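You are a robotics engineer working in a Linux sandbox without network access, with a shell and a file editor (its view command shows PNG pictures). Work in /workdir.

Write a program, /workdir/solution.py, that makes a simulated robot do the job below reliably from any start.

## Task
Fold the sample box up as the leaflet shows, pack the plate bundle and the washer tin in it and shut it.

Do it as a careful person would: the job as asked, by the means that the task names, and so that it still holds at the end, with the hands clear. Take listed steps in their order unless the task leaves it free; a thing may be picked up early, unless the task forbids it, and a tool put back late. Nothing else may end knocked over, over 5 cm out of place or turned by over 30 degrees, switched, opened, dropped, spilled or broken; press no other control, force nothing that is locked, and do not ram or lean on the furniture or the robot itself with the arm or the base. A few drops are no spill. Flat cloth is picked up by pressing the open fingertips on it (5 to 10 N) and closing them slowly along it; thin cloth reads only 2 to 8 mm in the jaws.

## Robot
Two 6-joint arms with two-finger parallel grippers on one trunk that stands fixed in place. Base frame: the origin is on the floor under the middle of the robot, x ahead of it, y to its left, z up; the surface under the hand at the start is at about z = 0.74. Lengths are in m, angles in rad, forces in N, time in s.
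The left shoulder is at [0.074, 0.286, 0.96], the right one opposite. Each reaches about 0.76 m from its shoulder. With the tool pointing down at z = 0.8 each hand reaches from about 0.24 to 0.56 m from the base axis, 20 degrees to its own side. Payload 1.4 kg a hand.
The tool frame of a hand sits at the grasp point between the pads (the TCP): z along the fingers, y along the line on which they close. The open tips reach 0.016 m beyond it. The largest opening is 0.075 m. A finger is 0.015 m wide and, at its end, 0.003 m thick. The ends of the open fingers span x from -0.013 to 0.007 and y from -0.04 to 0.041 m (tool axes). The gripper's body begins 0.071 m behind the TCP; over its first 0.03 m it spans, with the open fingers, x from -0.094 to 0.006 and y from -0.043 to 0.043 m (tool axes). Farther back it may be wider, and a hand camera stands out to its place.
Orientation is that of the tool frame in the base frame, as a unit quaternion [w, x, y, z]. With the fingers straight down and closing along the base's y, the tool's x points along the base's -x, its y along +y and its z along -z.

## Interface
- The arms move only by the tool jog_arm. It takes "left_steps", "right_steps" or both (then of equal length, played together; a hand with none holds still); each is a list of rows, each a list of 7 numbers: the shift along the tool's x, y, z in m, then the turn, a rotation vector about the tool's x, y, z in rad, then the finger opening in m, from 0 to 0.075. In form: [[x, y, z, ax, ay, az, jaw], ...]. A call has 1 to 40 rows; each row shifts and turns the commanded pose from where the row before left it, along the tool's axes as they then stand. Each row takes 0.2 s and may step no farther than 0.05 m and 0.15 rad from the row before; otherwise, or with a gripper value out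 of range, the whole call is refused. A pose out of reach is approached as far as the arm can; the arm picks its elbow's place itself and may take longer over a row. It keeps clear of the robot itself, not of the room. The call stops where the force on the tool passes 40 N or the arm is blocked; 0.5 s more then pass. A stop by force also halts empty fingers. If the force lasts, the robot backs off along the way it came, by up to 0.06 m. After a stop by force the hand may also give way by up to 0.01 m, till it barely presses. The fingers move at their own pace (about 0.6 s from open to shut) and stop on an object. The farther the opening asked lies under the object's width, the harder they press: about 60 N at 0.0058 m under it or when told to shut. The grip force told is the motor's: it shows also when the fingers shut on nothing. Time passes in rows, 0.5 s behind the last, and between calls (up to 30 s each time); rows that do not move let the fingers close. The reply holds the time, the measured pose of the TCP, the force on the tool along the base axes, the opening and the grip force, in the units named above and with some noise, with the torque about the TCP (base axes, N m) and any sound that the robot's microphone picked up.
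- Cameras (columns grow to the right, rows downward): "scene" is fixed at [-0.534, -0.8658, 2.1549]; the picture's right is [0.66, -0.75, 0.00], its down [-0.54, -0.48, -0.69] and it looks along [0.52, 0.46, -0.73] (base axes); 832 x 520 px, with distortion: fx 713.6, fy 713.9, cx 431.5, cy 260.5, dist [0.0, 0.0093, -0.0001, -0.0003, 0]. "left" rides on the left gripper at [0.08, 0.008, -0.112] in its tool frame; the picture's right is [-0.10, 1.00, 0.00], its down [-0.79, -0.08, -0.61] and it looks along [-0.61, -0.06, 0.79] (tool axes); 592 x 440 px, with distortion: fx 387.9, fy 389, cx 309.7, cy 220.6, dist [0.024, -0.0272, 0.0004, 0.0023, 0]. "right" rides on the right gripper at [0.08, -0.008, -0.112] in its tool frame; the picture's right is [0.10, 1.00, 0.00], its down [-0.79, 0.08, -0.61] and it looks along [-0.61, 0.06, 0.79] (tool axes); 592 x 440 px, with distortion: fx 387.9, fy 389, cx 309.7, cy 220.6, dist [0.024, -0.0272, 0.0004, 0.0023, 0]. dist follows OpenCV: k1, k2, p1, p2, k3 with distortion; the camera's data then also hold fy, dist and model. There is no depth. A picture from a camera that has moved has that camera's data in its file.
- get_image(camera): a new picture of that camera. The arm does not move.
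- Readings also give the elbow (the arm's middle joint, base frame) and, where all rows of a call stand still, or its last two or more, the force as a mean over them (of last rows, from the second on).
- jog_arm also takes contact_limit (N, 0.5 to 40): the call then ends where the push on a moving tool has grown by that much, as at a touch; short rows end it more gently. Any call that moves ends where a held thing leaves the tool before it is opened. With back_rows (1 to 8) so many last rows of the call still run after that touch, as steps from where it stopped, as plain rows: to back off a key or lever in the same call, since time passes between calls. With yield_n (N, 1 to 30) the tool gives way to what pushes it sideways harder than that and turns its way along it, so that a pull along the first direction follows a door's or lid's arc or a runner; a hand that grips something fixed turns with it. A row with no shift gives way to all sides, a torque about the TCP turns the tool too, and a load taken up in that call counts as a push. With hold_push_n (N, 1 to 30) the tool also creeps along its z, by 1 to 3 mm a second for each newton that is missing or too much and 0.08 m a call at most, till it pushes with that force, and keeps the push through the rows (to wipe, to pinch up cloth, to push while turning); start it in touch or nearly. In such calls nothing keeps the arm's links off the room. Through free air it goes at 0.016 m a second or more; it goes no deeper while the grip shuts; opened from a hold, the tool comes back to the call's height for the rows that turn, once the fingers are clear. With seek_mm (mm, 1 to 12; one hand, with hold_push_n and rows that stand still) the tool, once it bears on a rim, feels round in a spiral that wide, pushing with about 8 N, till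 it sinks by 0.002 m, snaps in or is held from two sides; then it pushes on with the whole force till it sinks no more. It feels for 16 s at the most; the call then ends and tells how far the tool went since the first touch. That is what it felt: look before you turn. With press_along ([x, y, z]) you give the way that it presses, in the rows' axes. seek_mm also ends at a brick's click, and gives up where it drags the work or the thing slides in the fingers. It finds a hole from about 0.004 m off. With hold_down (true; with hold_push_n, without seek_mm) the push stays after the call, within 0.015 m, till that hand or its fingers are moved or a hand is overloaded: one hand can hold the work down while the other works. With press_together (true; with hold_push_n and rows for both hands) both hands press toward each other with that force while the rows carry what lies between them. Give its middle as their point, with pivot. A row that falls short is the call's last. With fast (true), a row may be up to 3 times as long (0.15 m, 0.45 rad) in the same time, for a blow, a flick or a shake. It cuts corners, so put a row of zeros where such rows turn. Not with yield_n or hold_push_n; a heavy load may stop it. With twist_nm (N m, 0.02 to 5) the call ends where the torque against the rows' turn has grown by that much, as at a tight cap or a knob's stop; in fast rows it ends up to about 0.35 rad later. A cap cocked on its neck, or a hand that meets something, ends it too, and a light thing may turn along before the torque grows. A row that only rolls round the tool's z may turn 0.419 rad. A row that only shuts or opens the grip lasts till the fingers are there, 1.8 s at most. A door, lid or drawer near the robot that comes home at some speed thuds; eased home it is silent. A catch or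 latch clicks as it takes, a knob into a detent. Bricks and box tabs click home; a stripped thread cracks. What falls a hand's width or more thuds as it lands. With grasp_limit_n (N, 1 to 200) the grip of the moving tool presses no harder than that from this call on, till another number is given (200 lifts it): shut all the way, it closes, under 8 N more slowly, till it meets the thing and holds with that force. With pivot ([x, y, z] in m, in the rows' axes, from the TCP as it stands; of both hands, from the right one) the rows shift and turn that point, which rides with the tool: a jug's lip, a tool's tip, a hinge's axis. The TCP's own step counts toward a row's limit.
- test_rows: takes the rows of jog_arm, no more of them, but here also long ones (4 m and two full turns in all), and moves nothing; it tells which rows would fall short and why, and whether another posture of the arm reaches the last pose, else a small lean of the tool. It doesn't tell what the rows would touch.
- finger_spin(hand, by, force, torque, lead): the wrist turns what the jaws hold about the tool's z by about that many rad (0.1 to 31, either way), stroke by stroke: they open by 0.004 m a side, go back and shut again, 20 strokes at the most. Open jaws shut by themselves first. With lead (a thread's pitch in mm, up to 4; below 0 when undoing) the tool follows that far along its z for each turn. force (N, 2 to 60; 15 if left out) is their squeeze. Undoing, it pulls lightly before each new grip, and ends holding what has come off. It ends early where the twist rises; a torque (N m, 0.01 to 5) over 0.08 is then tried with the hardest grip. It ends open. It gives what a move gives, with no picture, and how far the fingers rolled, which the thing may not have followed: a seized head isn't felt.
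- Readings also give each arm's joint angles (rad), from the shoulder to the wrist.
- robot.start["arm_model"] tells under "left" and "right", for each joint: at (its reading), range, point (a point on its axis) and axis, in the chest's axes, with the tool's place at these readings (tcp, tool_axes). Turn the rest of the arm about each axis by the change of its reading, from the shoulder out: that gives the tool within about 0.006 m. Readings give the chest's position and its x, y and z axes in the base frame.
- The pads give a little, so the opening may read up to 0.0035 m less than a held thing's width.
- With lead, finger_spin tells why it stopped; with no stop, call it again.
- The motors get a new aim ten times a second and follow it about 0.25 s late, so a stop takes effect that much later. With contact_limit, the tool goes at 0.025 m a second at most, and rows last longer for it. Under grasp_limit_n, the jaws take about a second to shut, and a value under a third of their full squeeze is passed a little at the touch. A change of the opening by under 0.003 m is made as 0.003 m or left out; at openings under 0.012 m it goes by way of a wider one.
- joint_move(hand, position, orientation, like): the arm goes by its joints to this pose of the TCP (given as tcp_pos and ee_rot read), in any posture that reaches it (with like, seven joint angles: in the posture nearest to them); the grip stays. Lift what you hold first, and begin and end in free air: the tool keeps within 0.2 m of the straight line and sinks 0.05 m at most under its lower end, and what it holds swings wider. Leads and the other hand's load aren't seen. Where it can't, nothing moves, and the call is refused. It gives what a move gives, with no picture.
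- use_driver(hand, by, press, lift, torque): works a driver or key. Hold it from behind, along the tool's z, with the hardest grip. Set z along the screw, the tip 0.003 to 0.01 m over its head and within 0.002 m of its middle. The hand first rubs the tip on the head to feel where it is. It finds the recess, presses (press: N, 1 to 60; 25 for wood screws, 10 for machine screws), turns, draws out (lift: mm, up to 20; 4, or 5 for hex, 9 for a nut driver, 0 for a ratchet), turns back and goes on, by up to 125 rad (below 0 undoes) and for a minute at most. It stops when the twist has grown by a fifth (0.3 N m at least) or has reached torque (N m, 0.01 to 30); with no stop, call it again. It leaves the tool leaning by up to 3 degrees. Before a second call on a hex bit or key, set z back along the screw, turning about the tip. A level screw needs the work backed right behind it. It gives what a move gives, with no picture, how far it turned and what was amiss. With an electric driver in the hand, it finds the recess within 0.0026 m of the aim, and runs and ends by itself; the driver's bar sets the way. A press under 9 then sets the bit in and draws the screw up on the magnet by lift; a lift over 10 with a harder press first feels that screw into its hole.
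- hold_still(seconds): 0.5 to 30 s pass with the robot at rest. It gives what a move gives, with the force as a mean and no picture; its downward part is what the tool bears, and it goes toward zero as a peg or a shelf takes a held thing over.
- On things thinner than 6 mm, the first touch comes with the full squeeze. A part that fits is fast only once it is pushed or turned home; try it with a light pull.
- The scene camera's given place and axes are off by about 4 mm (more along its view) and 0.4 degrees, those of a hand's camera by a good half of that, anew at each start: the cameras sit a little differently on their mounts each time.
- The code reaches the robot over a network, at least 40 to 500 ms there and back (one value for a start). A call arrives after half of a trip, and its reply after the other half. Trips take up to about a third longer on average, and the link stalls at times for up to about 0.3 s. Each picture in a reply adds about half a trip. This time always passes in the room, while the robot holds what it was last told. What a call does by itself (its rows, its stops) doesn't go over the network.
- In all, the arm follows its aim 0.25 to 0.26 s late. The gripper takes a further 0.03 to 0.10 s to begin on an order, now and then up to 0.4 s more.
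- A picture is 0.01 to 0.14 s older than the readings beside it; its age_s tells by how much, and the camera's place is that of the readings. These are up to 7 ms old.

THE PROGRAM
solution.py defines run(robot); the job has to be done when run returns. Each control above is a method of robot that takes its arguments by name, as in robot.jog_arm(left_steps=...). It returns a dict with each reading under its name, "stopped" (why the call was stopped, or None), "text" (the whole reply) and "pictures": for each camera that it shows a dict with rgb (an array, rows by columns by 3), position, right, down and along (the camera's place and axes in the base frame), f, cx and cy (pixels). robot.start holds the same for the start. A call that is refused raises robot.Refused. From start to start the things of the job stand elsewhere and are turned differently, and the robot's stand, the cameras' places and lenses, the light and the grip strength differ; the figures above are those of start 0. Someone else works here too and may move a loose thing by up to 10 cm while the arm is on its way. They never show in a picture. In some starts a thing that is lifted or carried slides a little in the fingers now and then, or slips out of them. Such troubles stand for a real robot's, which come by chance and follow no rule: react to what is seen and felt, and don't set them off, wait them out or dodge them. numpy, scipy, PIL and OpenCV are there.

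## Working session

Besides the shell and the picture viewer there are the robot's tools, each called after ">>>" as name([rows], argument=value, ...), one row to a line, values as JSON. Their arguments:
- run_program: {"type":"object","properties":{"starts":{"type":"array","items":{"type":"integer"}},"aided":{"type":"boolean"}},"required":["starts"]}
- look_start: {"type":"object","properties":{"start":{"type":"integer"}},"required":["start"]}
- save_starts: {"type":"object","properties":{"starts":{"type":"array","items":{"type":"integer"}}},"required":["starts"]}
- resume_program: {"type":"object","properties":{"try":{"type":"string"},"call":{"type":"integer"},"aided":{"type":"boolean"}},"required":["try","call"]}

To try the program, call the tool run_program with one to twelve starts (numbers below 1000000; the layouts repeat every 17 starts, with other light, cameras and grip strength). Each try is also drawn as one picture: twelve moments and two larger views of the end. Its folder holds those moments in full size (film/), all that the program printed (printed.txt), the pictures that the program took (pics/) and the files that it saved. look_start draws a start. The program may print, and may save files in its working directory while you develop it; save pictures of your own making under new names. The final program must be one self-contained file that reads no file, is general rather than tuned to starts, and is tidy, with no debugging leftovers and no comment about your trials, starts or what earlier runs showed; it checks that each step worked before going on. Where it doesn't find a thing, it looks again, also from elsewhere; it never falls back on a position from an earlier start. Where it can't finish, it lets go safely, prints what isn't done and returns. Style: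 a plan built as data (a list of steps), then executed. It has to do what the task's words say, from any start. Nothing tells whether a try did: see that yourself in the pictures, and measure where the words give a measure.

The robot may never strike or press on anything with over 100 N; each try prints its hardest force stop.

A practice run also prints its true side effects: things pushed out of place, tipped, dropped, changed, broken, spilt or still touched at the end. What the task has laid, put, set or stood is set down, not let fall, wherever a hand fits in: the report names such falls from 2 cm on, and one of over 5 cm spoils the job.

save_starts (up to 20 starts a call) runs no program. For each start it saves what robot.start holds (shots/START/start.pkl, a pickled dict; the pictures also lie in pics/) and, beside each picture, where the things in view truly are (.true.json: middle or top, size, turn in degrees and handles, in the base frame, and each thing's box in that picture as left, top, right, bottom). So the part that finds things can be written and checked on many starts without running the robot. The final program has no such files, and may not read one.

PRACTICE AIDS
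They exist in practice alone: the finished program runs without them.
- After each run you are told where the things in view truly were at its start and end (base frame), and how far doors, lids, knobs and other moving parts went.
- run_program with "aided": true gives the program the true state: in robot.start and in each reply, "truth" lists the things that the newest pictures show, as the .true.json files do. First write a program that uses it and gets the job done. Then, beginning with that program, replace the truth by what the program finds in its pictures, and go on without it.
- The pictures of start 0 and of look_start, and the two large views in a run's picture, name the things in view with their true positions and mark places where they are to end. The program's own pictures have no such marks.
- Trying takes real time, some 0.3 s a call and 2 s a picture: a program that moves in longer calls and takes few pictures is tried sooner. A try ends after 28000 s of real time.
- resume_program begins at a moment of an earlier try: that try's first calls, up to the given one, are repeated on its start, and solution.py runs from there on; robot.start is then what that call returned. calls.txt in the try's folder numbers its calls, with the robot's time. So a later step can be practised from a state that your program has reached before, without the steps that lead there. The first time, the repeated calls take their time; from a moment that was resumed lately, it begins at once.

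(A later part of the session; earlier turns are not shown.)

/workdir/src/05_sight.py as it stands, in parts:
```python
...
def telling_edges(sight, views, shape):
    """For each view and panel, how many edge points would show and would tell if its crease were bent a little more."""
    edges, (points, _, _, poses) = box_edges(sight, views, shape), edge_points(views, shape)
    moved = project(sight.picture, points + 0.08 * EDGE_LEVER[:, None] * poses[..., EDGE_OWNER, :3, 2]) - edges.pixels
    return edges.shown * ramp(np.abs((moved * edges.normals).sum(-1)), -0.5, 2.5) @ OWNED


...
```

```bash
cd /workdir && sed -i 's/poses\[\.\.\., EDGE_OWNER, :3, 2\]/poses[..., :3, 2][..., EDGE_OWNER, :]/' src/05_sight.py && cat src/01_kin.py src/02_body.py src/03_card.py src/04_belief.py
```

```text
import re
from collections import namedtuple
from contextlib import suppress
from copy import deepcopy

import cv2
import numpy as np
from scipy.ndimage import distance_transform_edt, map_coordinates
from scipy.spatial.transform import Rotation

X, Y, Z = np.eye(3)
NONE = np.zeros(3)
TABLE = 0.74


class Failure(Exception):
    """A step did not work."""


# ---------------------------------------------------------------- poses

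def unit(v):
    v = np.asarray(v, float)
    return v / (np.linalg.norm(v, axis=-1, keepdims=True) + 1e-12)


def rot(v):
    """Rotation matrices of rotation vectors."""
    v = np.asarray(v, float)
    a = np.linalg.norm(v, axis=-1)[..., None, None] + 1e-12
    K = np.zeros(v.shape[:-1] + (3, 3))
    K[..., 2, 1], K[..., 0, 2], K[..., 1, 0] = v[..., 0], v[..., 1], v[..., 2]
    K = (K - np.swapaxes(K, -1, -2)) / a
    return np.eye(3) + np.sin(a) * K + (1 - np.cos(a)) * K @ K


def rotvec(R):
    return Rotation.from_matrix(R).as_rotvec()


def pose(R=np.eye(3), p=np.zeros(3)):
    R, p = np.asarray(R, float), np.asarray(p, float)
    T = np.zeros(np.broadcast_shapes(R.shape[:-2], p.shape[:-1]) + (4, 4))
    T[..., :3, :3], T[..., :3, 3], T[..., 3, 3] = R, p, 1
    return T


def inv(T):
    R = np.swapaxes(T[..., :3, :3], -1, -2)
    return pose(R, -(R @ T[..., :3, 3:])[..., 0])


def apply(T, P):
    """Points P (n x 3, or one) carried by the pose or poses T."""
    P = np.asarray(P, float)
    out = np.atleast_2d(P) @ np.swapaxes(T[..., :3, :3], -1, -2) + T[..., None, :3, 3]
    return out[..., 0, :] if P.ndim == 1 else out


def twist(v, centre):
    """A shift v[:3] with a turn v[3:] about a centre."""
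    R = rot(v[..., 3:])
    return pose(R, centre - R @ centre + v[..., :3])


def small(v):
    return pose(rot(v[..., 3:]), v[..., :3])


def as_vector(T):
    return np.concatenate([T[..., :3, 3], rotvec(T[..., :3, :3])], -1)


def on_table(place):
    """The poses of things that lie at (x, y, yaw)."""
    place = np.asarray(place, float)
    return pose(rot(place[..., 2:3] * Z), place[..., :1] * X + place[..., 1:2] * Y + TABLE * Z)


def grid(*axes):
    return np.stack(np.meshgrid(*axes, indexing='ij'), -1).reshape(-1, len(axes))


def frame(z, x_hint):
    z = unit(z)
    x = unit(x_hint - z * (x_hint * z).sum(-1, keepdims=True))
    return np.stack([x, np.cross(z, x), z], -1)


# ---------------------------------------------------------------- the arms' kinematics

SIDE = {'left': 1.0, 'right': -1.0}
OTHER = {'left': 'right', 'right': 'left'}
LIMITS = np.array([[-2.58, 2.58], [-1.536, 2.059], [0.035, 3.054], [-1.536, 1.536], [-1.536, 1.536], [-2.059, 2.059]])
STIFFNESS = np.array([80., 80., 80., 10., 10., 10.])
FLEX = np.array([0.0008, 0.0008, 0.0008, 0.011, 0.011, 0.011])
DEAD_BAND = np.array([0.002, 0.007, 0.005, 0.005, 0.004, 0.003])
AXES = np.array([Z, Y, Y, Y, Z, X])
LINKS = np.array([[0.02, 0, 0], [0, 0, 0.264], [0.245, 0, 0.06], [0.074, 0, 0], [0, 0, 0]])
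FLANGE = pose([[0, 0, 1], [0, 1, 0], [-1, 0, 0]], [0.1663, 0, -0.044])
TIP = 0.016
END = np.array([0.0025, 0, TIP])


def shoulder(hand):
    return np.array([0.06, 0.3 * SIDE[hand], 0.96])


def chain(hand, q):
    """The frames of the six joints and of the tool."""
    q = np.asarray(q) - [0, 0, np.pi / 2, 0, 0, 0]
    frames = [pose(rot(q[..., :1] * Z), shoulder(hand))]
    for j in range(1, 6):
        frames.append(frames[-1] @ pose(rot(q[..., j:j + 1] * AXES[j]), LINKS[j - 1]))
    return frames + [frames[-1] @ FLANGE]


def fk(hand, q):
    return chain(hand, q)[-1]


def ik(hand, T):
    """Joint angles for tool poses, and the margin to the nearest limit (below 0: out of reach)."""
    F = T @ inv(FLANGE)
    W = F[..., :3, 3] - shoulder(hand)
    yaw = np.arctan2(W[..., 1], W[..., 0])
    M = rot(-yaw[..., None] * Z) @ F[..., :3, :3]
    pitch = (np.arctan2(-M[..., 2, 0], M[..., 0, 0]) + 1) % (2 * np.pi) - 1
    r = np.hypot(W[..., 0], W[..., 1]) - 0.02 - 0.074 * np.cos(pitch)
    h = W[..., 2] + 0.074 * np.sin(pitch)
    a, b, d = 0.264, np.hypot(0.245, 0.06), np.hypot(r, h)
    bend = np.arccos(np.clip((d * d - a * a - b * b) / (2 * a * b), -1, 1))
    lift = np.arctan2(r, h) - np.arctan2(b * np.sin(bend), a + b * np.cos(bend))
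    elbow = bend + np.arctan2(0.06, 0.245)
    q = np.stack([yaw, lift, elbow, pitch - lift - elbow + np.pi / 2, np.arcsin(np.clip(M[..., 1, 0], -1, 1)),
                  np.arctan2(-M[..., 1, 2], M[..., 1, 1])], -1)
    return q, np.minimum(np.minimum(q - LIMITS[:, 0], LIMITS[:, 1] - q).min(-1), (a + b - d) * 10)


def torques(frames, point, force):
    """The joint torques with which a point of the hand exerts a force."""
    return np.stack([(np.cross(F[..., :3, :3] @ a, point - F[..., :3, 3]) * force).sum(-1) for F, a in zip(frames, AXES)], -1)


def weight_torques(frames):
    total = 0
    for link, mass, centre in ((1, 1.5, [0, 0, 0.13]), (2, 1.0, [0.12, 0, 0.055]), (3, 0.5, [0.06, 0, 0.05]), (6, 1.0, [-0.04, 0, -0.12])):
        total = total + torques(frames, apply(frames[link], centre), 9.81 * mass * Z) * (np.arange(6) <= link)
    return total


# ---------------------------------------------------------------- the robot's shape, as balls (x, y, z, radius)

def row_of_balls(a, b, r0, r1, n):
    return np.linspace(np.r_[a, r0], np.r_[b, r1], n)


UPPER_ARM = row_of_balls([0, 0, 0.09], [0, 0, 0.264], 0.042, 0.042, 5)
FOREARM = np.vstack([row_of_balls([0, 0, 0.01], [0.05, 0, 0.06], 0.045, 0.04, 3),
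                     row_of_balls([0.09, 0, 0.06], [0.245, 0, 0.06], 0.033, 0.038, 6)])
WRIST = np.array([[0.025, 0, 0.04, 0.035], [0.074, 0, 0.055, 0.036], [0.074, 0, 0.075, 0.036]])
PALM = np.vstack([row_of_balls([-0.044, 0, -0.185], [-0.044, 0, -0.115], 0.034, 0.034, 4),
                  row_of_balls([0.005, 0, -0.124], [0.065, 0, -0.122], 0.009, 0.009, 5), [[0.088, 0, -0.122, 0.018]]]
                 + [row_of_balls([-0.082, y, -0.085], [-0.006, y, -0.085], 0.016, 0.016, 4) for y in (-0.03, 0, 0.03)])
FINGER = np.vstack([row_of_balls([0.003, 0.002, 0.013], [0.0, 0.008, -0.064], 0.003, 0.009, 9),
                    row_of_balls([-0.004, 0.002, 0.013], [-0.036, 0.005, -0.032], 0.003, 0.006, 7),
                    row_of_balls([-0.048, 0.007, -0.046], [-0.086, 0.008, -0.062], 0.007, 0.009, 4), [[-0.025, 0.007, -0.055, 0.01]]])


def placed(T, balls):
    P = apply(T, balls[:, :3])
    return np.concatenate([P, np.broadcast_to(balls[:, 3:], P.shape[:-1] + (1,))], -1)


def hand_balls(jaw):
    finger = FINGER + [0, jaw / 2, 0, 0]
    return np.vstack([finger, finger * [1, -1, 1, 1], PALM])


def arm_balls(hand, q, jaw):
    F = chain(hand, q)
    return np.concatenate([placed(F[6], hand_balls(jaw)), placed(F[3], WRIST), placed(F[2], FOREARM), placed(F[1], UPPER_ARM)], -2)


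def ball_gap(A, B):
    """The least distance between two sets of balls."""
    a, b = A[..., :3], B[..., :3]
    d = (a * a).sum(-1)[..., None] + (b * b).sum(-1)[..., None, :] - 2 * a @ np.swapaxes(b, -1, -2)
    return (np.sqrt(np.maximum(d, 0)) - A[..., 3:] - B[..., None, :, 3]).min((-1, -2))


def block_gaps(balls, T, half):
    """The distance of each ball from a block with this pose and these half sizes."""
    d = np.abs((balls[..., :3] - T[:3, 3]) @ T[:3, :3]) - half
    return np.linalg.norm(np.maximum(d, 0), axis=-1) + np.minimum(d.max(-1), 0) - balls[..., 3]


def trunk_gap(balls):
    shelf = block_gaps(balls, pose(p=[0, 0, 0.865]), [0.16, 0.45, 0.028]).min(-1)
    mast = (np.hypot(balls[..., 0] + 0.02, balls[..., 1]) - np.where(balls[..., 2] < 0.86, 0.13, 0.06) - balls[..., 3]).min(-1)
    return np.minimum(shelf, mast)


# ---------------------------------------------------------------- the box
# Its frame has the origin in the middle of the base, y toward the lid and x toward the robot.

CARD = 0.003
Panel = namedtuple('Panel', 'parent hinge out outline')


def flat_blank():
    """Each panel with a point of its crease, the way from there to its far edge, and its outline (drawn in mm)."""
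    def both(half):
        return half + [(-x, y) for x, y in half[::-1]]

    drawn = {'base': (None, (0, 0), (0, 1), both([(86.5, -81.6), (86.5, 81.6)])),
             'front wall': ('base', (0, -81.6), (0, -1), both([(87.5, -81.6), (87.5, -136.7)])),
             'wall top': ('front wall', (0, -136.7), (0, -1), both([(86, -136.7), (84.6, -143.3)])),
             'inner wall': ('wall top', (0, -143.3), (0, -1), both([(84.6, -143.3), (81.3, -198.2), (65, -198.2),
                                                                    (62.5, -201.5), (33.5, -201.5), (31, -198.2)])),
             'back wall': ('base', (0, 81.6), (0, 1), both([(83.3, 81.6), (83.3, 136.6)])),
             'lid': ('back wall', (0, 136.6), (0, 1), both([(83.3, 136.6), (83.3, 289.6)])),
             'flap': ('lid', (0, 289.6), (0, 1), both([(77.5, 289.6), (66, 336)]))}
    side = [(86.5, -78.2), (141.8, -78.2), (141.8, 78.2), (86.5, 78.2)]
    wing = [(82.2, 143.5), (90, 145), (98, 150.5), (108, 159), (116, 170), (129.5, 194), (129.5, 265), (82.2, 282.5)]
    ear = [(89.5, 78.2), (89.5, 138.3), (131, 138.3), (140.3, 119.5), (140.3, 78.2)]
    for s, which in ((1, 'near'), (-1, 'far')):
        drawn[which + ' side'] = 'base', (86.5 * s, 0), (s, 0), np.multiply(side, (s, 1))
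        drawn[which + ' wing'] = 'lid', (82.2 * s, 213), (s, 0), np.multiply(wing, (s, 1))
        for e, end in ((-1, 'front'), (1, 'back')):
            drawn['%s %s ear' % (which, end)] = which + ' side', (114.9 * s, 78.2 * e), (0, e), np.multiply(ear, (s, e))
    return {name: Panel(parent, np.r_[np.array(hinge) / 1000, CARD / 2], np.r_[out, 0.0], np.array(outline) / 1000)
            for name, (parent, hinge, out, outline) in drawn.items()}


PANELS = flat_blank()
CREASES = list(PANELS)[1:]
FRONT = ('front wall', 'wall top', 'inner wall')


def crease_axis(name):
    return np.cross(PANELS[name].out, Z)


def width(name):
    panel = PANELS[name]
    return 0.057 if name == 'inner wall' else ((panel.outline - panel.hinge[:2]) @ panel.out[:2]).max()


def panel_poses(shape):
    """For each panel, what carries its points from the flat blank to the box folded by {crease: degrees};
    the panel named under 'held' stays on the table."""
    poses = {'base': np.eye(4)}
    for name in CREASES:
        R = rot(np.radians(shape.get(name, 0.0))[..., None] * crease_axis(name))
        poses[name] = poses[PANELS[name].parent] @ pose(R, PANELS[name].hinge - R @ PANELS[name].hinge)
    back = inv(poses[shape.get('held', 'base')])
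    return {name: back @ T for name, T in poses.items()}


def stacked_poses(shape):
    return np.stack(np.broadcast_arrays(*panel_poses(shape).values()), -3)


def panel_blocks(box, shape):
    blocks = []
    for name, T in panel_poses(shape).items():
        low, high = PANELS[name].outline.min(0), PANELS[name].outline.max(0)
        blocks.append((box @ T @ pose(p=np.r_[(low + high) / 2, CARD / 2]), np.r_[(high - low) / 2, CARD / 2]))
    return blocks


def blank_drawing():
    """The flat blank at 0.5 mm a cell, each panel filled with its number."""
    drawing = np.full((1400, 1400), -1, np.int32)
    for number, panel in enumerate(PANELS.values()):
        cv2.fillPoly(drawing, [np.round(panel.outline * 2000 + 700).astype(np.int32)], number)
    return drawing


DRAWING = blank_drawing()


def panel_at(points):
    cells = np.clip(points[..., :2] * 2000 + 700.5, 0, 1399).astype(int)
    return DRAWING[cells[..., 1], cells[..., 0]]


def outline_points(step):
    """Points along all panels' outlines: where, which way is out, whose they are, and whether the edge is a cut one."""
    found = []
    for number, panel in enumerate(PANELS.values()):
        corners, following = panel.outline, np.roll(panel.outline, -1, 0)
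        sense = np.sign((corners[:, 0] * following[:, 1] - corners[:, 1] * following[:, 0]).sum())
        for a, b in zip(corners, following):
            count = int(np.linalg.norm(b - a) / step)
            out = sense * np.cross(np.r_[unit(b - a), 0], Z)
            found += [(np.r_[a + (b - a) * (i + 0.5) / count, CARD / 2], out, number) for i in range(count)]
    points, outs, owners = (np.array(column) for column in zip(*found))
    return points, outs, owners, panel_at(points + 0.001 * outs) < 0


EDGE, EDGE_OUT, EDGE_OWNER, EDGE_CUT = outline_points(0.007)
OWNED = np.eye(len(PANELS))[EDGE_OWNER]
EDGE_LEVER = ((EDGE - OWNED @ [panel.hinge for panel in PANELS.values()]) * (OWNED @ [panel.out for panel in PANELS.values()])).sum(-1)


def box_outline(shape):
    """The outline points of the folded box, in its frame."""
    return (stacked_poses(shape)[EDGE_OWNER] @ np.c_[EDGE, np.ones(len(EDGE))][..., None])[:, :3, 0]


# ---------------------------------------------------------------- what is known about the arms, the cameras and the box

def read_pose(reading, hand):
    w, x, y, z = reading[hand + '_ee_rot']
    return pose(Rotation.from_quat([x, y, z, w]).as_matrix(), reading[hand + '_tcp_pos'])


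def camera_pose(picture):
    return pose(frame(picture['along'], np.asarray(picture['right'])), picture['position'])


def slope(function, x):
    values = function(np.vstack([x, x + 1e-6 * np.eye(len(x))]))
    return values[0], (values[1:] - values[0]).T / 1e-6


class Belief:
    """A Kalman filter over the box's place, each arm's errors (stand, joint zeros, flex under load, camera mount, and
    a rest that holds only near the last look) and the box's creases."""

    ARM = np.r_[[0.002] * 3, [0.005] * 3, [0.035] * 6, FLEX * [0, 1, 1, 0.4, 0.4, 0], [0.002] * 3, [0.004] * 3,
                [0.0011] * 3, [0.0035] * 3]
    AT = {'left': 3, 'right': 33, 'creases': 63}

    def __init__(self, start):
        self.x = np.zeros(63 + len(CREASES))
        self.P = np.diag(np.r_[0.1, 0.1, 0.3, self.ARM, self.ARM, [0.005] * len(CREASES)] ** 2)
        self.looked = {h: ik(h, read_pose(start, h))[0] for h in SIDE}
        self.mount = {h: inv(read_pose(start, h)) @ camera_pose(start['pictures'][h]) for h in SIDE}
        self.sense = 1.0

    @property
    def shape(self):
        return dict(zip(CREASES, np.degrees(self.x[self.AT['creases']:])))

    def box(self, x=None):
        """The box's pose; with the lid to the robot's left, its frame is a mirrored one."""
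        return on_table((self.x if x is None else x)[..., :3]) * [self.sense, 1, 1, 1]

    def nearness(self, hand, q):
        return np.exp(-np.linalg.norm((q - self.looked[hand]) * [1, 1, 1, 0.7, 0.7, 0.3], axis=-1) / 0.8)

    def tool(self, hand, q, x=None):
        """Where the tool truly is when the joints read q."""
        p = (self.x if x is None else x)[..., self.AT[hand]:]
        T = fk(hand, q + p[..., 6:12] - (FLEX + p[..., 12:18]) * weight_torques(chain(hand, q)))
        return twist(p[..., :6], shoulder(hand)) @ T @ small(p[..., 24:30] * self.nearness(hand, q)[..., None])

    def joints(self, hand, T):
        """The readings at which the tool truly has the pose T, and their margin to the limits."""
        aim = T
        for _ in range(3):
            q = ik(hand, aim)[0]
            aim = aim @ inv(self.tool(hand, q)) @ T
        return ik(hand, aim)

    def lens(self, hand, x=None):
        """A hand's camera in its tool's frame."""
        return self.mount[hand] @ small((self.x if x is None else x)[..., self.AT[hand] + 18:self.AT[hand] + 24])

    def camera(self, hand, q, x=None):
        return self.tool(hand, q, x) @ self.lens(hand, x)

    def view(self, hand, q, x=None):
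        """The box's pose in a camera's frame."""
        return inv(self.camera(hand, q, x)) @ self.box(x)

    def move_on(self, hand, q):
        """Lets the local rest fade for a look from a new posture."""
        k, near = slice(self.AT[hand] + 24, self.AT[hand] + 30), min(self.nearness(hand, q), 0.97)
        self.x[k] *= near
        self.P[k] *= near
        self.P[:, k] *= near
        self.P[k, k] += np.diag((1 - near ** 2) * self.ARM[24:] ** 2)
        self.looked[hand] = q

    def loosen(self, shift, turn, bend=0.0):
        """The box may have moved and its creases may have given."""
        self.P += np.diag(np.r_[shift, shift, turn, np.zeros(60), [bend] * len(CREASES)] ** 2)

    def reset(self, indices, values, spread):
        self.x[indices], self.P[indices], self.P[:, indices] = values, 0, 0
        self.P[indices, indices] = np.square(spread)

    def place(self, place, shift=0.015, turn=0.05):
        self.reset([0, 1, 2], place, [shift, shift, turn])

    def assume(self, shape, spread=0.07):
        self.reset([self.AT['creases'] + CREASES.index(name) for name in shape], np.radians(list(shape.values())), spread)

    def difference(self, hand, q, view, creases):
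        """The function of the state that tells how far a camera's view and the creases are from these."""
        return lambda x: np.concatenate([as_vector(inv(view) @ self.view(hand, q, x)), x[..., self.AT['creases']:] - creases], -1)

    def spread(self, hand, q):
        """The covariance of a camera's view of the box and of the creases."""
        J = slope(self.difference(hand, q, self.view(hand, q), 0.0), self.x)[1]
        return J @ self.P @ J.T

    def learn(self, function, information):
        """Takes in that function(state) is zero, with this inverse covariance."""
        x = self.x
        for _ in range(3):
            miss, J = slope(function, x)
            gain = self.P @ J.T @ information @ np.linalg.inv(np.eye(len(miss)) + J @ self.P @ J.T @ information)
            x = self.x - gain @ (miss + J @ (self.x - x))
        self.x, P = x, self.P - gain @ J @ self.P
        self.P = (P + P.T) / 2
```

```bash
cd /workdir && cat src/05_sight.py src/06_rig.py
```

```text
# ---------------------------------------------------------------- pictures

def project(picture, P):
    """The pixels of points given in the camera's frame."""
    z = np.maximum(P[..., 2], 1e-3)
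    x, y = np.clip(P[..., 0] / z, -1.3, 1.3), np.clip(P[..., 1] / z, -1.3, 1.3)
    k1, k2, p1, p2, k3 = picture.get('dist', np.zeros(5))
    r = x * x + y * y
    g = 1 + r * (k1 + r * (k2 + r * k3))
    return np.stack([picture['f'] * (x * g + 2 * p1 * x * y + p2 * (r + 2 * x * x)) + picture['cx'],
                     picture.get('fy', picture['f']) * (y * g + p1 * (r + 2 * y * y) + 2 * p2 * x * y) + picture['cy']], -1)


def pick(image, pixels):
    """An image's values at the nearest pixels."""
    cells = (pixels + 0.5).astype(int)
    return image[np.clip(cells[..., 1], 0, image.shape[0] - 1), np.clip(cells[..., 0], 0, image.shape[1] - 1)]


def ramp(value, low, high):
    return np.clip((value - low) / (high - low), 0, 1)


def unhidden(picture, balls, lens, jaw):
    """The pixels that neither these balls (in the camera's frame) hide nor the gripper that carries the camera."""
    free = np.ones(picture['rgb'].shape[:2], np.uint8)
    balls = balls[np.abs(balls[:, :2]).max(1) < 1.3 * balls[:, 2] - 0.03]
    for ball, pixel in zip(balls, project(picture, balls[:, :3])):
        radius = picture['f'] * (ball[3] + 0.004) * np.linalg.norm(ball[:3]) / ball[2] ** 2
        cv2.circle(free, (int(pixel[0]), int(pixel[1])), int(radius), 0, -1)
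    finger = np.vstack([grid([0.008, -0.01], [-0.001, 0.004], [0.017]), grid([0.008], [-0.001, 0.019], [-0.071]),
                        grid([-0.09], [-0.001, 0.017], [-0.062]), [0.008, 0.016, -0.045]]) + Y * jaw / 2
    for part in (finger, finger * [1, -1, 1], grid([0.008, -0.09], [-0.056, 0.056], [-0.069, -0.09])):
        cv2.fillConvexPoly(free, cv2.convexHull(project(picture, apply(inv(lens), part)).astype(np.int32)), 0)
    free = cv2.erode(free, np.ones((13, 13), np.uint8))
    free[:3] = free[-3:] = free[:, :3] = free[:, -3:] = 0
    return free > 0


def white_of(picture):
    """The colour of the card, as that of a picture's bluest bright pixels."""
    rgb = cv2.blur(picture['rgb'], (5, 5)).reshape(-1, 3)
    return np.median(rgb[rgb.min(1) >= np.percentile(rgb.min(1), 97)], 0)


class Blind:
    """What a hand's camera can see past its fingers, without a picture."""

    def __init__(self, picture, lens, jaw):
        self.picture, self.free = picture, unhidden(picture, np.zeros((0, 4)), lens, jaw)


class Sight:
    """A hand's picture, with what its colours say: card (+1) or wood (-1), blue, red, and how card-like each pixel is."""

    def __init__(self, belief, hand, picture, white, jaw, other_arm):
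        self.belief, self.hand, self.picture = belief, hand, picture
        self.q = ik(hand, camera_pose(picture) @ inv(belief.mount[hand]))[0]
        arms = np.vstack([other_arm, arm_balls(hand, self.q, jaw)[-len(FOREARM) - len(UPPER_ARM):]])
        self.free = unhidden(picture, placed(inv(self.camera()), arms), belief.lens(hand), jaw)
        rgb = cv2.GaussianBlur(picture['rgb'].astype(np.float32), (0, 0), 0.9)
        r, g, b = np.moveaxis(np.log((rgb + 10) / (white + 10)).astype(np.float32), -1, 0)
        red, blue = ramp(r - g, 0.45, 0.7), ramp(b - r, 0.25, 0.5)
        wood = ramp(r - b, 0.3, 0.45) * (1 - red) * ramp(r, -1.2, -1.0)
        card = ramp(np.abs(r - b), 0.35, 0.2) * ramp(g, -1.15, -0.95)
        self.layers = {'plain': (card - wood) * self.free, 'red': red * self.free, 'blue': blue * self.free}
        self.likeness = 0.5 * g - np.abs(r - b)

    def camera(self):
        return self.belief.camera(self.hand, self.q)

    def view(self):
        return self.belief.view(self.hand, self.q)

    def pixels(self, points):
        return project(self.picture, apply(inv(self.camera()), points))

    def match(self, pattern, places):
        """How well a pattern [(layer, points, weight)] is seen at each of these places (x, y, yaw)."""
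        views, scores = (inv(self.camera()) @ on_table(places)).astype(np.float32), np.zeros(len(places))
        for first in range(0, len(places), 2000):
            part = slice(first, first + 2000)
            for layer, points, weight in pattern:
                scores[part] += weight * pick(self.layers[layer], project(self.picture, apply(views[part], points))).sum(1)
        return scores


def best_place(sight, pattern, places):
    scores = sight.match(pattern, places)
    return scores.max(), places[scores.argmax()]


def around(place, reach, step, turn, turn_step):
    shifts = np.arange(-reach, reach + step / 2, step)
    return place + grid(shifts, shifts, np.arange(-turn, turn + turn_step / 2, turn_step))


# ---------------------------------------------------------------- seeing the fingers

FINGER_END = np.array([0.0057, 0.0021, TIP])


def finger_end(picture, near):
    """The pixel at which a finger ends, close to this one; None against a dark or broken background."""
    u, v = np.round(near).astype(int) - [20, 22]
    patch = cv2.resize(picture['rgb'][v:v + 44, u:u + 40, 0].astype(np.float32), None, fx=4, fy=4, interpolation=cv2.INTER_CUBIC)
    dark, light = np.percentile(patch[-24:], 10), np.percentile(patch[:120], 35)
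    count, labels, stats, _ = cv2.connectedComponentsWithStats((patch < (dark + light) / 2).astype(np.uint8))
    if light < dark + 45 or count < 2:
        return None
    blob = 1 + stats[1:, cv2.CC_STAT_AREA].argmax()
    top = stats[blob, cv2.CC_STAT_TOP]
    columns = np.nonzero(labels[top:top + 10] == blob)[1]
    if not 8 < top < 150 or not 12 < np.ptp(columns) < 48:
        return None
    return (np.array([columns.mean(), top]) - 1.5) / 4 + [u, v]


def learn_finger_ends(belief, hand, picture, jaw):
    """Fixes the camera's mount by where it sees the open fingers."""
    for side in (1, -1):
        def predicted(x):
            return project(picture, apply(inv(belief.lens(hand, x)), (FINGER_END + Y * jaw / 2) * [1, side, 1]))
        near, J = slope(predicted, belief.x)
        found = finger_end(picture, near)
        if found is not None and (found - near) @ np.linalg.solve(J @ belief.P @ J.T + np.eye(2), found - near) < 20:
            belief.learn(lambda x: predicted(x) - found, np.eye(2))


# ---------------------------------------------------------------- seeing the box

Edges = namedtuple('Edges', 'pixels normals shown lone')
Fit = namedtuple('Fit', 'view creases information found shown')


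def edge_points(view, shape):
    """The outline points on the faces that a camera sees, and the ways out and along there, in its frame."""
    poses = view[..., None, :, :] @ stacked_poses(shape)
    R, p = poses[..., :3, :3][..., EDGE_OWNER, :, :], poses[..., :3, 3][..., EDGE_OWNER, :]
    points, out, along = ((R @ v[..., None])[..., 0] for v in (EDGE, EDGE_OUT, np.cross(EDGE_OUT, Z)))
    points, normal = points + p, R[..., 2]
    return points - CARD / 2 * normal * np.sign((normal * points).sum(-1, keepdims=True)), out, along, poses


def first_hits(poses, rays, skipped):
    """How deep each ray first meets a panel other than the one with its number in skipped."""
    depth = np.full(rays.shape[:-1], np.inf)
    for number in range(len(PANELS)):
        T = inv(poses[..., number, :, :])
        ways, eye = rays @ np.swapaxes(T[..., :3, :3], -1, -2), T[..., None, :3, 3]
        t = (CARD / 2 - eye[..., 2]) / np.where(np.abs(ways[..., 2]) < 1e-9, 1e-9, ways[..., 2])
        hit = (panel_at(eye + t[..., None] * ways) == number) & (t > 0) & (skipped != number)
        depth = np.where(hit, np.minimum(depth, t), depth)
    return depth


def box_edges(sight, view, shape):
    """Where the outline points should show as a step from card to something else: to the brown cut face or,
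    if lone, to what lies behind the box."""
    points, out, along, poses = edge_points(view, shape)
    pixels, f, depth = project(sight.picture, points), sight.picture['f'], np.maximum(points[..., 2], 1e-3)
    tangent = project(sight.picture, points + 0.001 * along) - pixels
    normals = unit(np.stack([tangent[..., 1], -tangent[..., 0]], -1))
    opening = ((project(sight.picture, points + 0.001 * out) - pixels) * normals).sum(-1)
    normals *= np.sign(opening)[..., None]
    rays, aside = points / depth[..., None], np.concatenate([normals, 0 * depth[..., None]], -1) / f
    inner, outer = (first_hits(poses, rays + k * aside, EDGE_OWNER) for k in (-2, 3))
    brown = EDGE_CUT & (-(out * unit(points)).sum(-1) * CARD * f / depth > 1.5)
    clear = (depth > 0.04) & (np.abs(opening) > 0.25) & (np.minimum(inner, outer) > depth - 0.002)
    return Edges(pixels, normals, clear & (brown | np.isinf(outer)) & pick(sight.free, pixels), clear & np.isinf(outer))


def telling_edges(sight, views, shape):
    """For each view and panel, how many edge points would show and would tell if its crease were bent a little more."""
    edges, (points, _, _, poses) = box_edges(sight, views, shape), edge_points(views, shape)
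    moved = project(sight.picture, points + 0.08 * EDGE_LEVER[:, None] * poses[..., :3, 2][..., EDGE_OWNER, :]) - edges.pixels
    return edges.shown * ramp(np.abs((moved * edges.normals).sum(-1)), -0.5, 2.5) @ OWNED


def steps_along(sight, edges, used, reach):
    """For the used edge points: how far out the strongest step away from card lies, and how strong it is."""
    s = np.arange(-reach - 1.5, reach + 1.51, 0.5)
    pixels = edges.pixels[used, None] + edges.normals[used, None] * s[:, None]
    profile, free = map_coordinates(sight.likeness, [pixels[..., 1], pixels[..., 0]], order=1, mode='nearest'), pick(sight.free, pixels)
    step, s = (profile[:, :-6] - profile[:, 6:]) * (free[:, :-6] & free[:, 6:]), s[3:-3]
    i, k = np.arange(len(step)), (step * (1 - 0.5 * np.abs(s) / reach)).argmax(1)
    k = np.clip(k, 1, len(s) - 2)
    a, b, c = step[i, k - 1], step[i, k], step[i, k + 1]
    return s[k] + 0.25 * np.clip((a - c) / np.minimum(a - 2 * b + c, -1e-6), -4, 4), b


def sure_edges(unsure):
    return ~np.isin(EDGE_OWNER, [number for number, name in enumerate(PANELS) if name in unsure])


def box_pattern(sight, view, apart, unsure=()):
    """Points just inside and just outside the box's outline as a camera sees it, for Sight.match."""
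    shape = sight.belief.shape
    lone = np.flatnonzero(box_edges(sight, view, shape).lone & sure_edges(unsure))[::3]
    points, out = (v[lone] for v in edge_points(view, shape)[:2])
    return [('plain', apply(inv(view), points + k * apart * out) * [sight.belief.sense, 1, 1], -k / max(len(lone), 1) / 2) for k in (-1, 1)]


def fit_box(sight, unsure=()):
    """Fits the camera's view of the box and the creases to the edges in a picture, leaving out the unsure panels."""
    belief = sight.belief
    view, creases, spread = sight.view(), np.radians(list(belief.shape.values())), belief.spread(sight.hand, sight.q)
    prior, change = np.linalg.inv(2 * spread), np.zeros(len(spread))
    doubt = np.sqrt(spread[0, 0] + spread[1, 1] + 0.04 * spread[5, 5])

    def state(d):
        return view @ small(d[..., :6]), dict(zip(CREASES, np.degrees(creases + d[..., 6:]).T))

    if doubt > 0.008:
        places = around(belief.x[:3], min(2.5 * doubt, 0.06), 0.005, min(2.5 * np.sqrt(spread[5, 5]), 0.2), 0.025)
        change[:6] = as_vector(inv(belief.box()) @ belief.box(best_place(sight, box_pattern(sight, view, 0.008, unsure), places)[1]))
    first = np.clip(2 * doubt * sight.picture['f'] / np.linalg.norm(view[:3, 3]), 8, 16)
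    for reach in (first, first, 6, 5, 3, 3):
        edges = box_edges(sight, *state(change))
        shown = edges.shown & sure_edges(unsure)
        misses, strength = steps_along(sight, edges, shown, reach)
        used, misses = np.flatnonzero(shown)[strength > 0.12], misses[strength > 0.12]
        if len(used) < 12:
            return None
        J = slope(lambda d: (project(sight.picture, edge_points(*state(d))[0][:, used]) * edges.normals[used]).sum(-1), change)[1]
        d = np.zeros(len(change))
        for scale in (reach, reach / 2, reach / 3, max(reach / 5, 1.0)):
            weights = np.where(EDGE_CUT[used], 1, 0.3) / (1 + ((misses - J @ d) / scale) ** 2) ** 2 / max(1, reach / 4) ** 2 / 2
            information = J.T @ (weights[:, None] * J)
            d = np.linalg.solve(information + prior, J.T @ (weights * misses) - prior @ change)
        change += d
    found = np.zeros(len(EDGE), bool)
    found[used] = np.abs(misses - J @ d) < 2
    return Fit(state(change)[0], creases + change[6:], information, found, shown)


def shape_scores(sight, view, shapes):
    """How well the edges of each of many shapes {crease: array} are seen."""
    edges = box_edges(sight, view, shapes)
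    profile = np.stack([pick(sight.likeness, edges.pixels + s * edges.normals) for s in np.arange(-4.5, 4.6, 1.5)])
    return ((ramp((profile[:-2] - profile[2:]).max(0), 0.08, 0.25) - 0.55) * edges.shown).sum(-1)


def likeliest_shape(views, choices):
    """Of the choices {crease: array} for some creases, the one that the pictures {sight: view} bear out best."""
    shape, count = next(iter(views)).belief.shape, len(next(iter(choices.values())))
    scores = np.concatenate([sum(shape_scores(sight, view, {**shape, **{name: a[first:first + 40] for name, a in choices.items()}})
                                 for sight, view in views.items()) for first in range(0, count, 40)])
    scores -= sum(np.minimum(np.abs(a - shape[name]) / 30, 1) for name, a in choices.items())
    return {name: a[scores.argmax()] for name, a in choices.items()}


# ---------------------------------------------------------------- seeing the things to pack

Item = namedtuple('Item', 'across length weight turns pattern berth')


def ring(radius, z):
    turns = np.linspace(0, 2 * np.pi, 20, endpoint=False)
    return np.c_[radius * np.cos(turns), radius * np.sin(turns), np.full(20, z)]


def plate_pattern():
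    band, body = grid([-0.003, 0.003], np.linspace(-0.021, 0.021, 5), [0.014]), grid([-0.037, -0.011, 0.011, 0.037], [-0.021, 0, 0.021], [0.012])
    beside = np.vstack([grid([-0.033, -0.015, 0.015, 0.033], [-0.029, 0.029], [0.009]), grid([-0.046, 0.046], [-0.016, 0.016], [0.009])])
    return [('blue', band, 0.6 / len(band)), ('plain', body, 0.25 / len(body)), ('blue', body, -0.6 / len(body)), ('plain', beside, -0.15 / len(beside))]


ITEMS = {'plate bundle': Item(0.047, 0.08, 3.8, np.arange(0, np.pi, 0.26), plate_pattern(), (0.031, 0.005, np.pi / 2)),
         'washer tin': Item(0.054, 0.054, 1.0, [0.0], [('red', ring(0.024, 0.014), 0.05), ('red', ring(0.032, 0.014), -0.05)], (-0.034, 0.005, 0))}


def spot_item(name, sights, near=None):
    """Where one of these pictures shows an item, anywhere or near a place; None if none does."""
    item, best = ITEMS[name], (0.55, None)
    xs, ys = (np.arange(0.12, 0.8, 0.006), np.arange(-0.65, 0.65, 0.006)) if near is None else near[:2, None] + np.arange(-0.13, 0.13, 0.004)
    for sight in sights:
        layer, middles = item.pattern[0][0], grid(xs, ys)
        seeds = cv2.dilate(sight.layers[layer], np.ones((5, 5)))
        points = np.c_[middles, np.full(len(middles), TABLE + 0.014)] + item.pattern[0][1][2] * [1, 1, 0]
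        middles = middles[pick(seeds, sight.pixels(points)) > 0.5]
        if len(middles):
            places = np.vstack([np.c_[middles, np.full(len(middles), turn)] for turn in item.turns])
            places = around(best_place(sight, item.pattern, places)[1], 0.008, 0.001, 0.2 * (len(item.turns) > 1), 0.025)
            scores = sight.match(item.pattern, places)
            if scores.max() > best[0]:
                best = scores.max(), places[scores > scores.max() - 0.02].mean(0)
    return best[1]


# ---------------------------------------------------------------- moving the arms

MOST_LEAD = 0.1, 0.29
Aim = namedtuple('Aim', 'pose jaw force at step', defaults=(NONE, END, 0.02))


def tips_at(R, point, across=0.0):
    """The tool pose that puts the finger ends (or the point that far across them) there."""
    return pose(R, point - R @ END - R[..., 1] * np.asarray(across)[..., None])


def shifted(aim, shift):
    return aim._replace(pose=pose(p=shift) @ aim.pose)


def blend(A, B, share):
    """Poses between A and B; the finger ends go straight."""
    R = A[:3, :3] @ rot(share[:, None] * rotvec(A[:3, :3].T @ B[:3, :3]))
    a, b = apply(A, END), apply(B, END)
    return tips_at(R, a + share[:, None] * (b - a))


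def lead(hand, q, force, at):
    """How far the joints must be asked beyond their places for a point of the tool to exert a force, and what share
    of the force they can be asked for."""
    frames = chain(hand, q)
    point = frames[6][..., :3, 3] + (frames[6][..., :3, :3] @ at[..., None])[..., 0]
    extra = torques(frames, point, force) * (1 / STIFFNESS + FLEX)
    change = fk(hand, q + extra) - frames[6]
    far, turned = np.linalg.norm(change[..., :3, 3], axis=-1), np.linalg.norm(change[..., :3, :3], axis=(-1, -2)) / np.sqrt(2)
    share = 1 / np.maximum(1, np.maximum(far / MOST_LEAD[0], turned / MOST_LEAD[1]))
    return extra * share[..., None], share


def joint_paths(ways):
    """Postures, a row apart, that lead each hand of {hand: [postures]} through its own, all ending together."""
    marks = {h: np.r_[0, np.cumsum(np.abs(np.diff(qs, axis=0) * [1.4, 1.4, 1.4, 1, 1, 1]).max(1) + 1e-6)] for h, qs in ways.items()}
    share = np.linspace(0, 1, 2 + int(max(m[-1] for m in marks.values()) / 0.12))
    return {h: np.stack([np.interp(share * marks[h][-1], marks[h], q) for q in np.transpose(qs)], 1) for h, qs in ways.items()}


class Rig:
    """Moves the soft arms to true poses: it asks for as much more as friction and the wanted force take up."""

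    def __init__(self, robot, belief):
        self.robot, self.belief, self.reading, self.carrying, self.clicks = robot, belief, robot.start, None, 0
        self.jaw = {h: min(0.075, self.opening(h)) for h in SIDE}
        self.sent, self.q, self.lag, self.aim = {}, {}, {}, {}
        self.settle()

    def call(self, control, **arguments):
        self.reading = getattr(self.robot, control)(**arguments)
        self.clicks += sum(line.count('click') for line in self.reading['text'].split('\n') if line.startswith('heard'))

    def opening(self, hand):
        return self.reading[hand + '_grip_width']

    def joints(self, hand):
        return ik(hand, read_pose(self.reading, hand))[0]

    def tool(self, hand):
        load = STIFFNESS * (ik(hand, self.sent[hand])[0] - self.joints(hand))
        return self.belief.tool(hand, self.joints(hand) - FLEX * load)

    def miss(self, hand):
        """How far the working finger's end is from where it is meant to be."""
        aim = self.aim[hand]
        return apply(self.tool(hand), aim.at) - apply(aim.pose, aim.at)

    def anchor(self, hand):
        """Makes the commanded pose that of the readings."""
        T = self.sent[hand] = read_pose(self.reading, hand)
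        x, y, z, w = Rotation.from_matrix(T[:3, :3]).as_quat()
        with suppress(self.robot.Refused):
            self.call('joint_move', hand=hand, position=T[:3, 3].tolist(), orientation=[w, x, y, z])

    def settle(self):
        """Takes the arms as they stand."""
        for h in SIDE:
            self.anchor(h)
            self.q[h], self.lag[h] = ik(h, self.sent[h])[0], np.zeros(6)
            self.aim[h] = Aim(self.belief.tool(h, self.q[h]), self.jaw[h])

    def commands(self, hand, qs, loads):
        out = []
        for q, extra in zip(qs, lead(hand, qs, loads[:, :3], loads[:, 3:])[0]):
            self.lag[hand] = np.clip(self.lag[hand] + 4 * (q - self.q[hand]), -DEAD_BAND, DEAD_BAND)
            self.q[hand] = q
            out.append(np.clip(q + extra + self.lag[hand], LIMITS[:, 0] + 0.01, LIMITS[:, 1] - 0.01))
        return fk(hand, np.array(out))

    def rows(self, goals):
        """Splits {hand: [(pose, opening)]} into rows: the goal's number, {hand: row} and {hand: pose after it}."""
        at = {h: self.sent[h] for h in goals}
        for number, goal in enumerate(zip(*goals.values())):
            steps = [as_vector(inv(at[h]) @ T) for h, (T, _) in zip(goals, goal)]
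            count = 1 + int(max(max(np.linalg.norm(s[:3]) / 0.045, np.linalg.norm(s[3:]) / 0.14) for s in steps))
            for poses in zip(*(blend(at[h], T, np.arange(1, count + 1) / count) for h, (T, _) in zip(goals, goal))):
                row = {h: as_vector(inv(at[h]) @ T).tolist() + [float(jaw)] for h, T, (_, jaw) in zip(goals, poses, goal)}
                at = dict(zip(goals, poses))
                yield number, row, at

    def send(self, goals, **options):
        """Commands {hand: [(pose, opening)]}. A stop because card left a grip drops the push of both hands;
        that is taken up again."""
        rows = list(self.rows(goals))
        for first in range(0, len(rows), 40):
            part = rows[first:first + 40]
            self.call('jog_arm', **{h + '_steps': [row[h] for _, row, _ in part] for h in goals}, **options)
            why = self.reading['stopped'] or ('out of reach' if 'out of reach' in self.reading['text'] else None)
            stop_row = re.search(r'in row (\d+)', why or '')
            number, row, at = part[min(int(stop_row.group(1)), len(part)) - 1 if stop_row else -1]
            for h in goals:
                self.sent[h], self.jaw[h] = at[h], row[h][6]
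            if why and 'left the tool' in why and not self.carrying:
                pushes = {h: [(self.sent[h], self.jaw[h])] * 2 for h in SIDE}
                for h in SIDE:
                    self.anchor(h)
                self.send(pushes)
                return self.send({h: goal[number:] for h, goal in goals.items()}, **options)
            if why:
                self.settle()
                raise Failure('an arm was stopped: ' + why)

    def move(self, ways, **options):
        """Leads the hands through {hand: [aims]} in straight lines, in step with each other."""
        poses, jaws, loads = ({h: [] for h in ways} for _ in range(3))
        at = dict(self.aim)
        for aims in zip(*ways.values()):
            count = np.ceil(max(max(np.linalg.norm(apply(aim.pose, END) - apply(at[h].pose, END)) / aim.step,
                                    np.linalg.norm(as_vector(inv(at[h].pose) @ aim.pose)[3:]) / 0.12,
                                    np.linalg.norm(aim.force - at[h].force) / 3, 1) for h, aim in zip(ways, aims)))
            share = np.arange(1, count + 1) / count
            for h, aim in zip(ways, aims):
                now, at[h] = at[h], aim
                poses[h] += list(blend(now.pose, aim.pose, share))
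                jaws[h] += list(now.jaw + share * (aim.jaw - now.jaw))
                loads[h] += list(np.linspace(np.r_[now.force, now.at], np.r_[aim.force, aim.at], len(share) + 1)[1:])
        postures = {h: self.belief.joints(h, np.array(poses[h])) for h in ways}
        if min(margin.min() for _, margin in postures.values()) < 0:
            raise Failure('a hand cannot reach')
        self.aim = at
        self.send({h: list(zip(self.commands(h, postures[h][0], np.array(loads[h])), jaws[h])) for h in ways}, **options)

    def swing(self, paths, aims):
        """Leads the hands by their joints along {hand: postures} to {hand: aim}."""
        self.aim = {**self.aim, **aims}
        self.send({h: [(T, aims[h].jaw) for T in self.commands(h, qs[1:], np.zeros((len(qs) - 1, 6)))] for h, qs in paths.items()})

    def grip(self, hand, jaw, rows=4, **options):
        """Opens or shuts the fingers where they stand."""
        self.aim[hand] = self.aim[hand]._replace(jaw=jaw)
        self.send({hand: [(self.sent[hand], jaw)] * rows}, **options)
        return self.opening(hand)

    def wait(self, seconds):
        self.call('hold_still', seconds=seconds)
```

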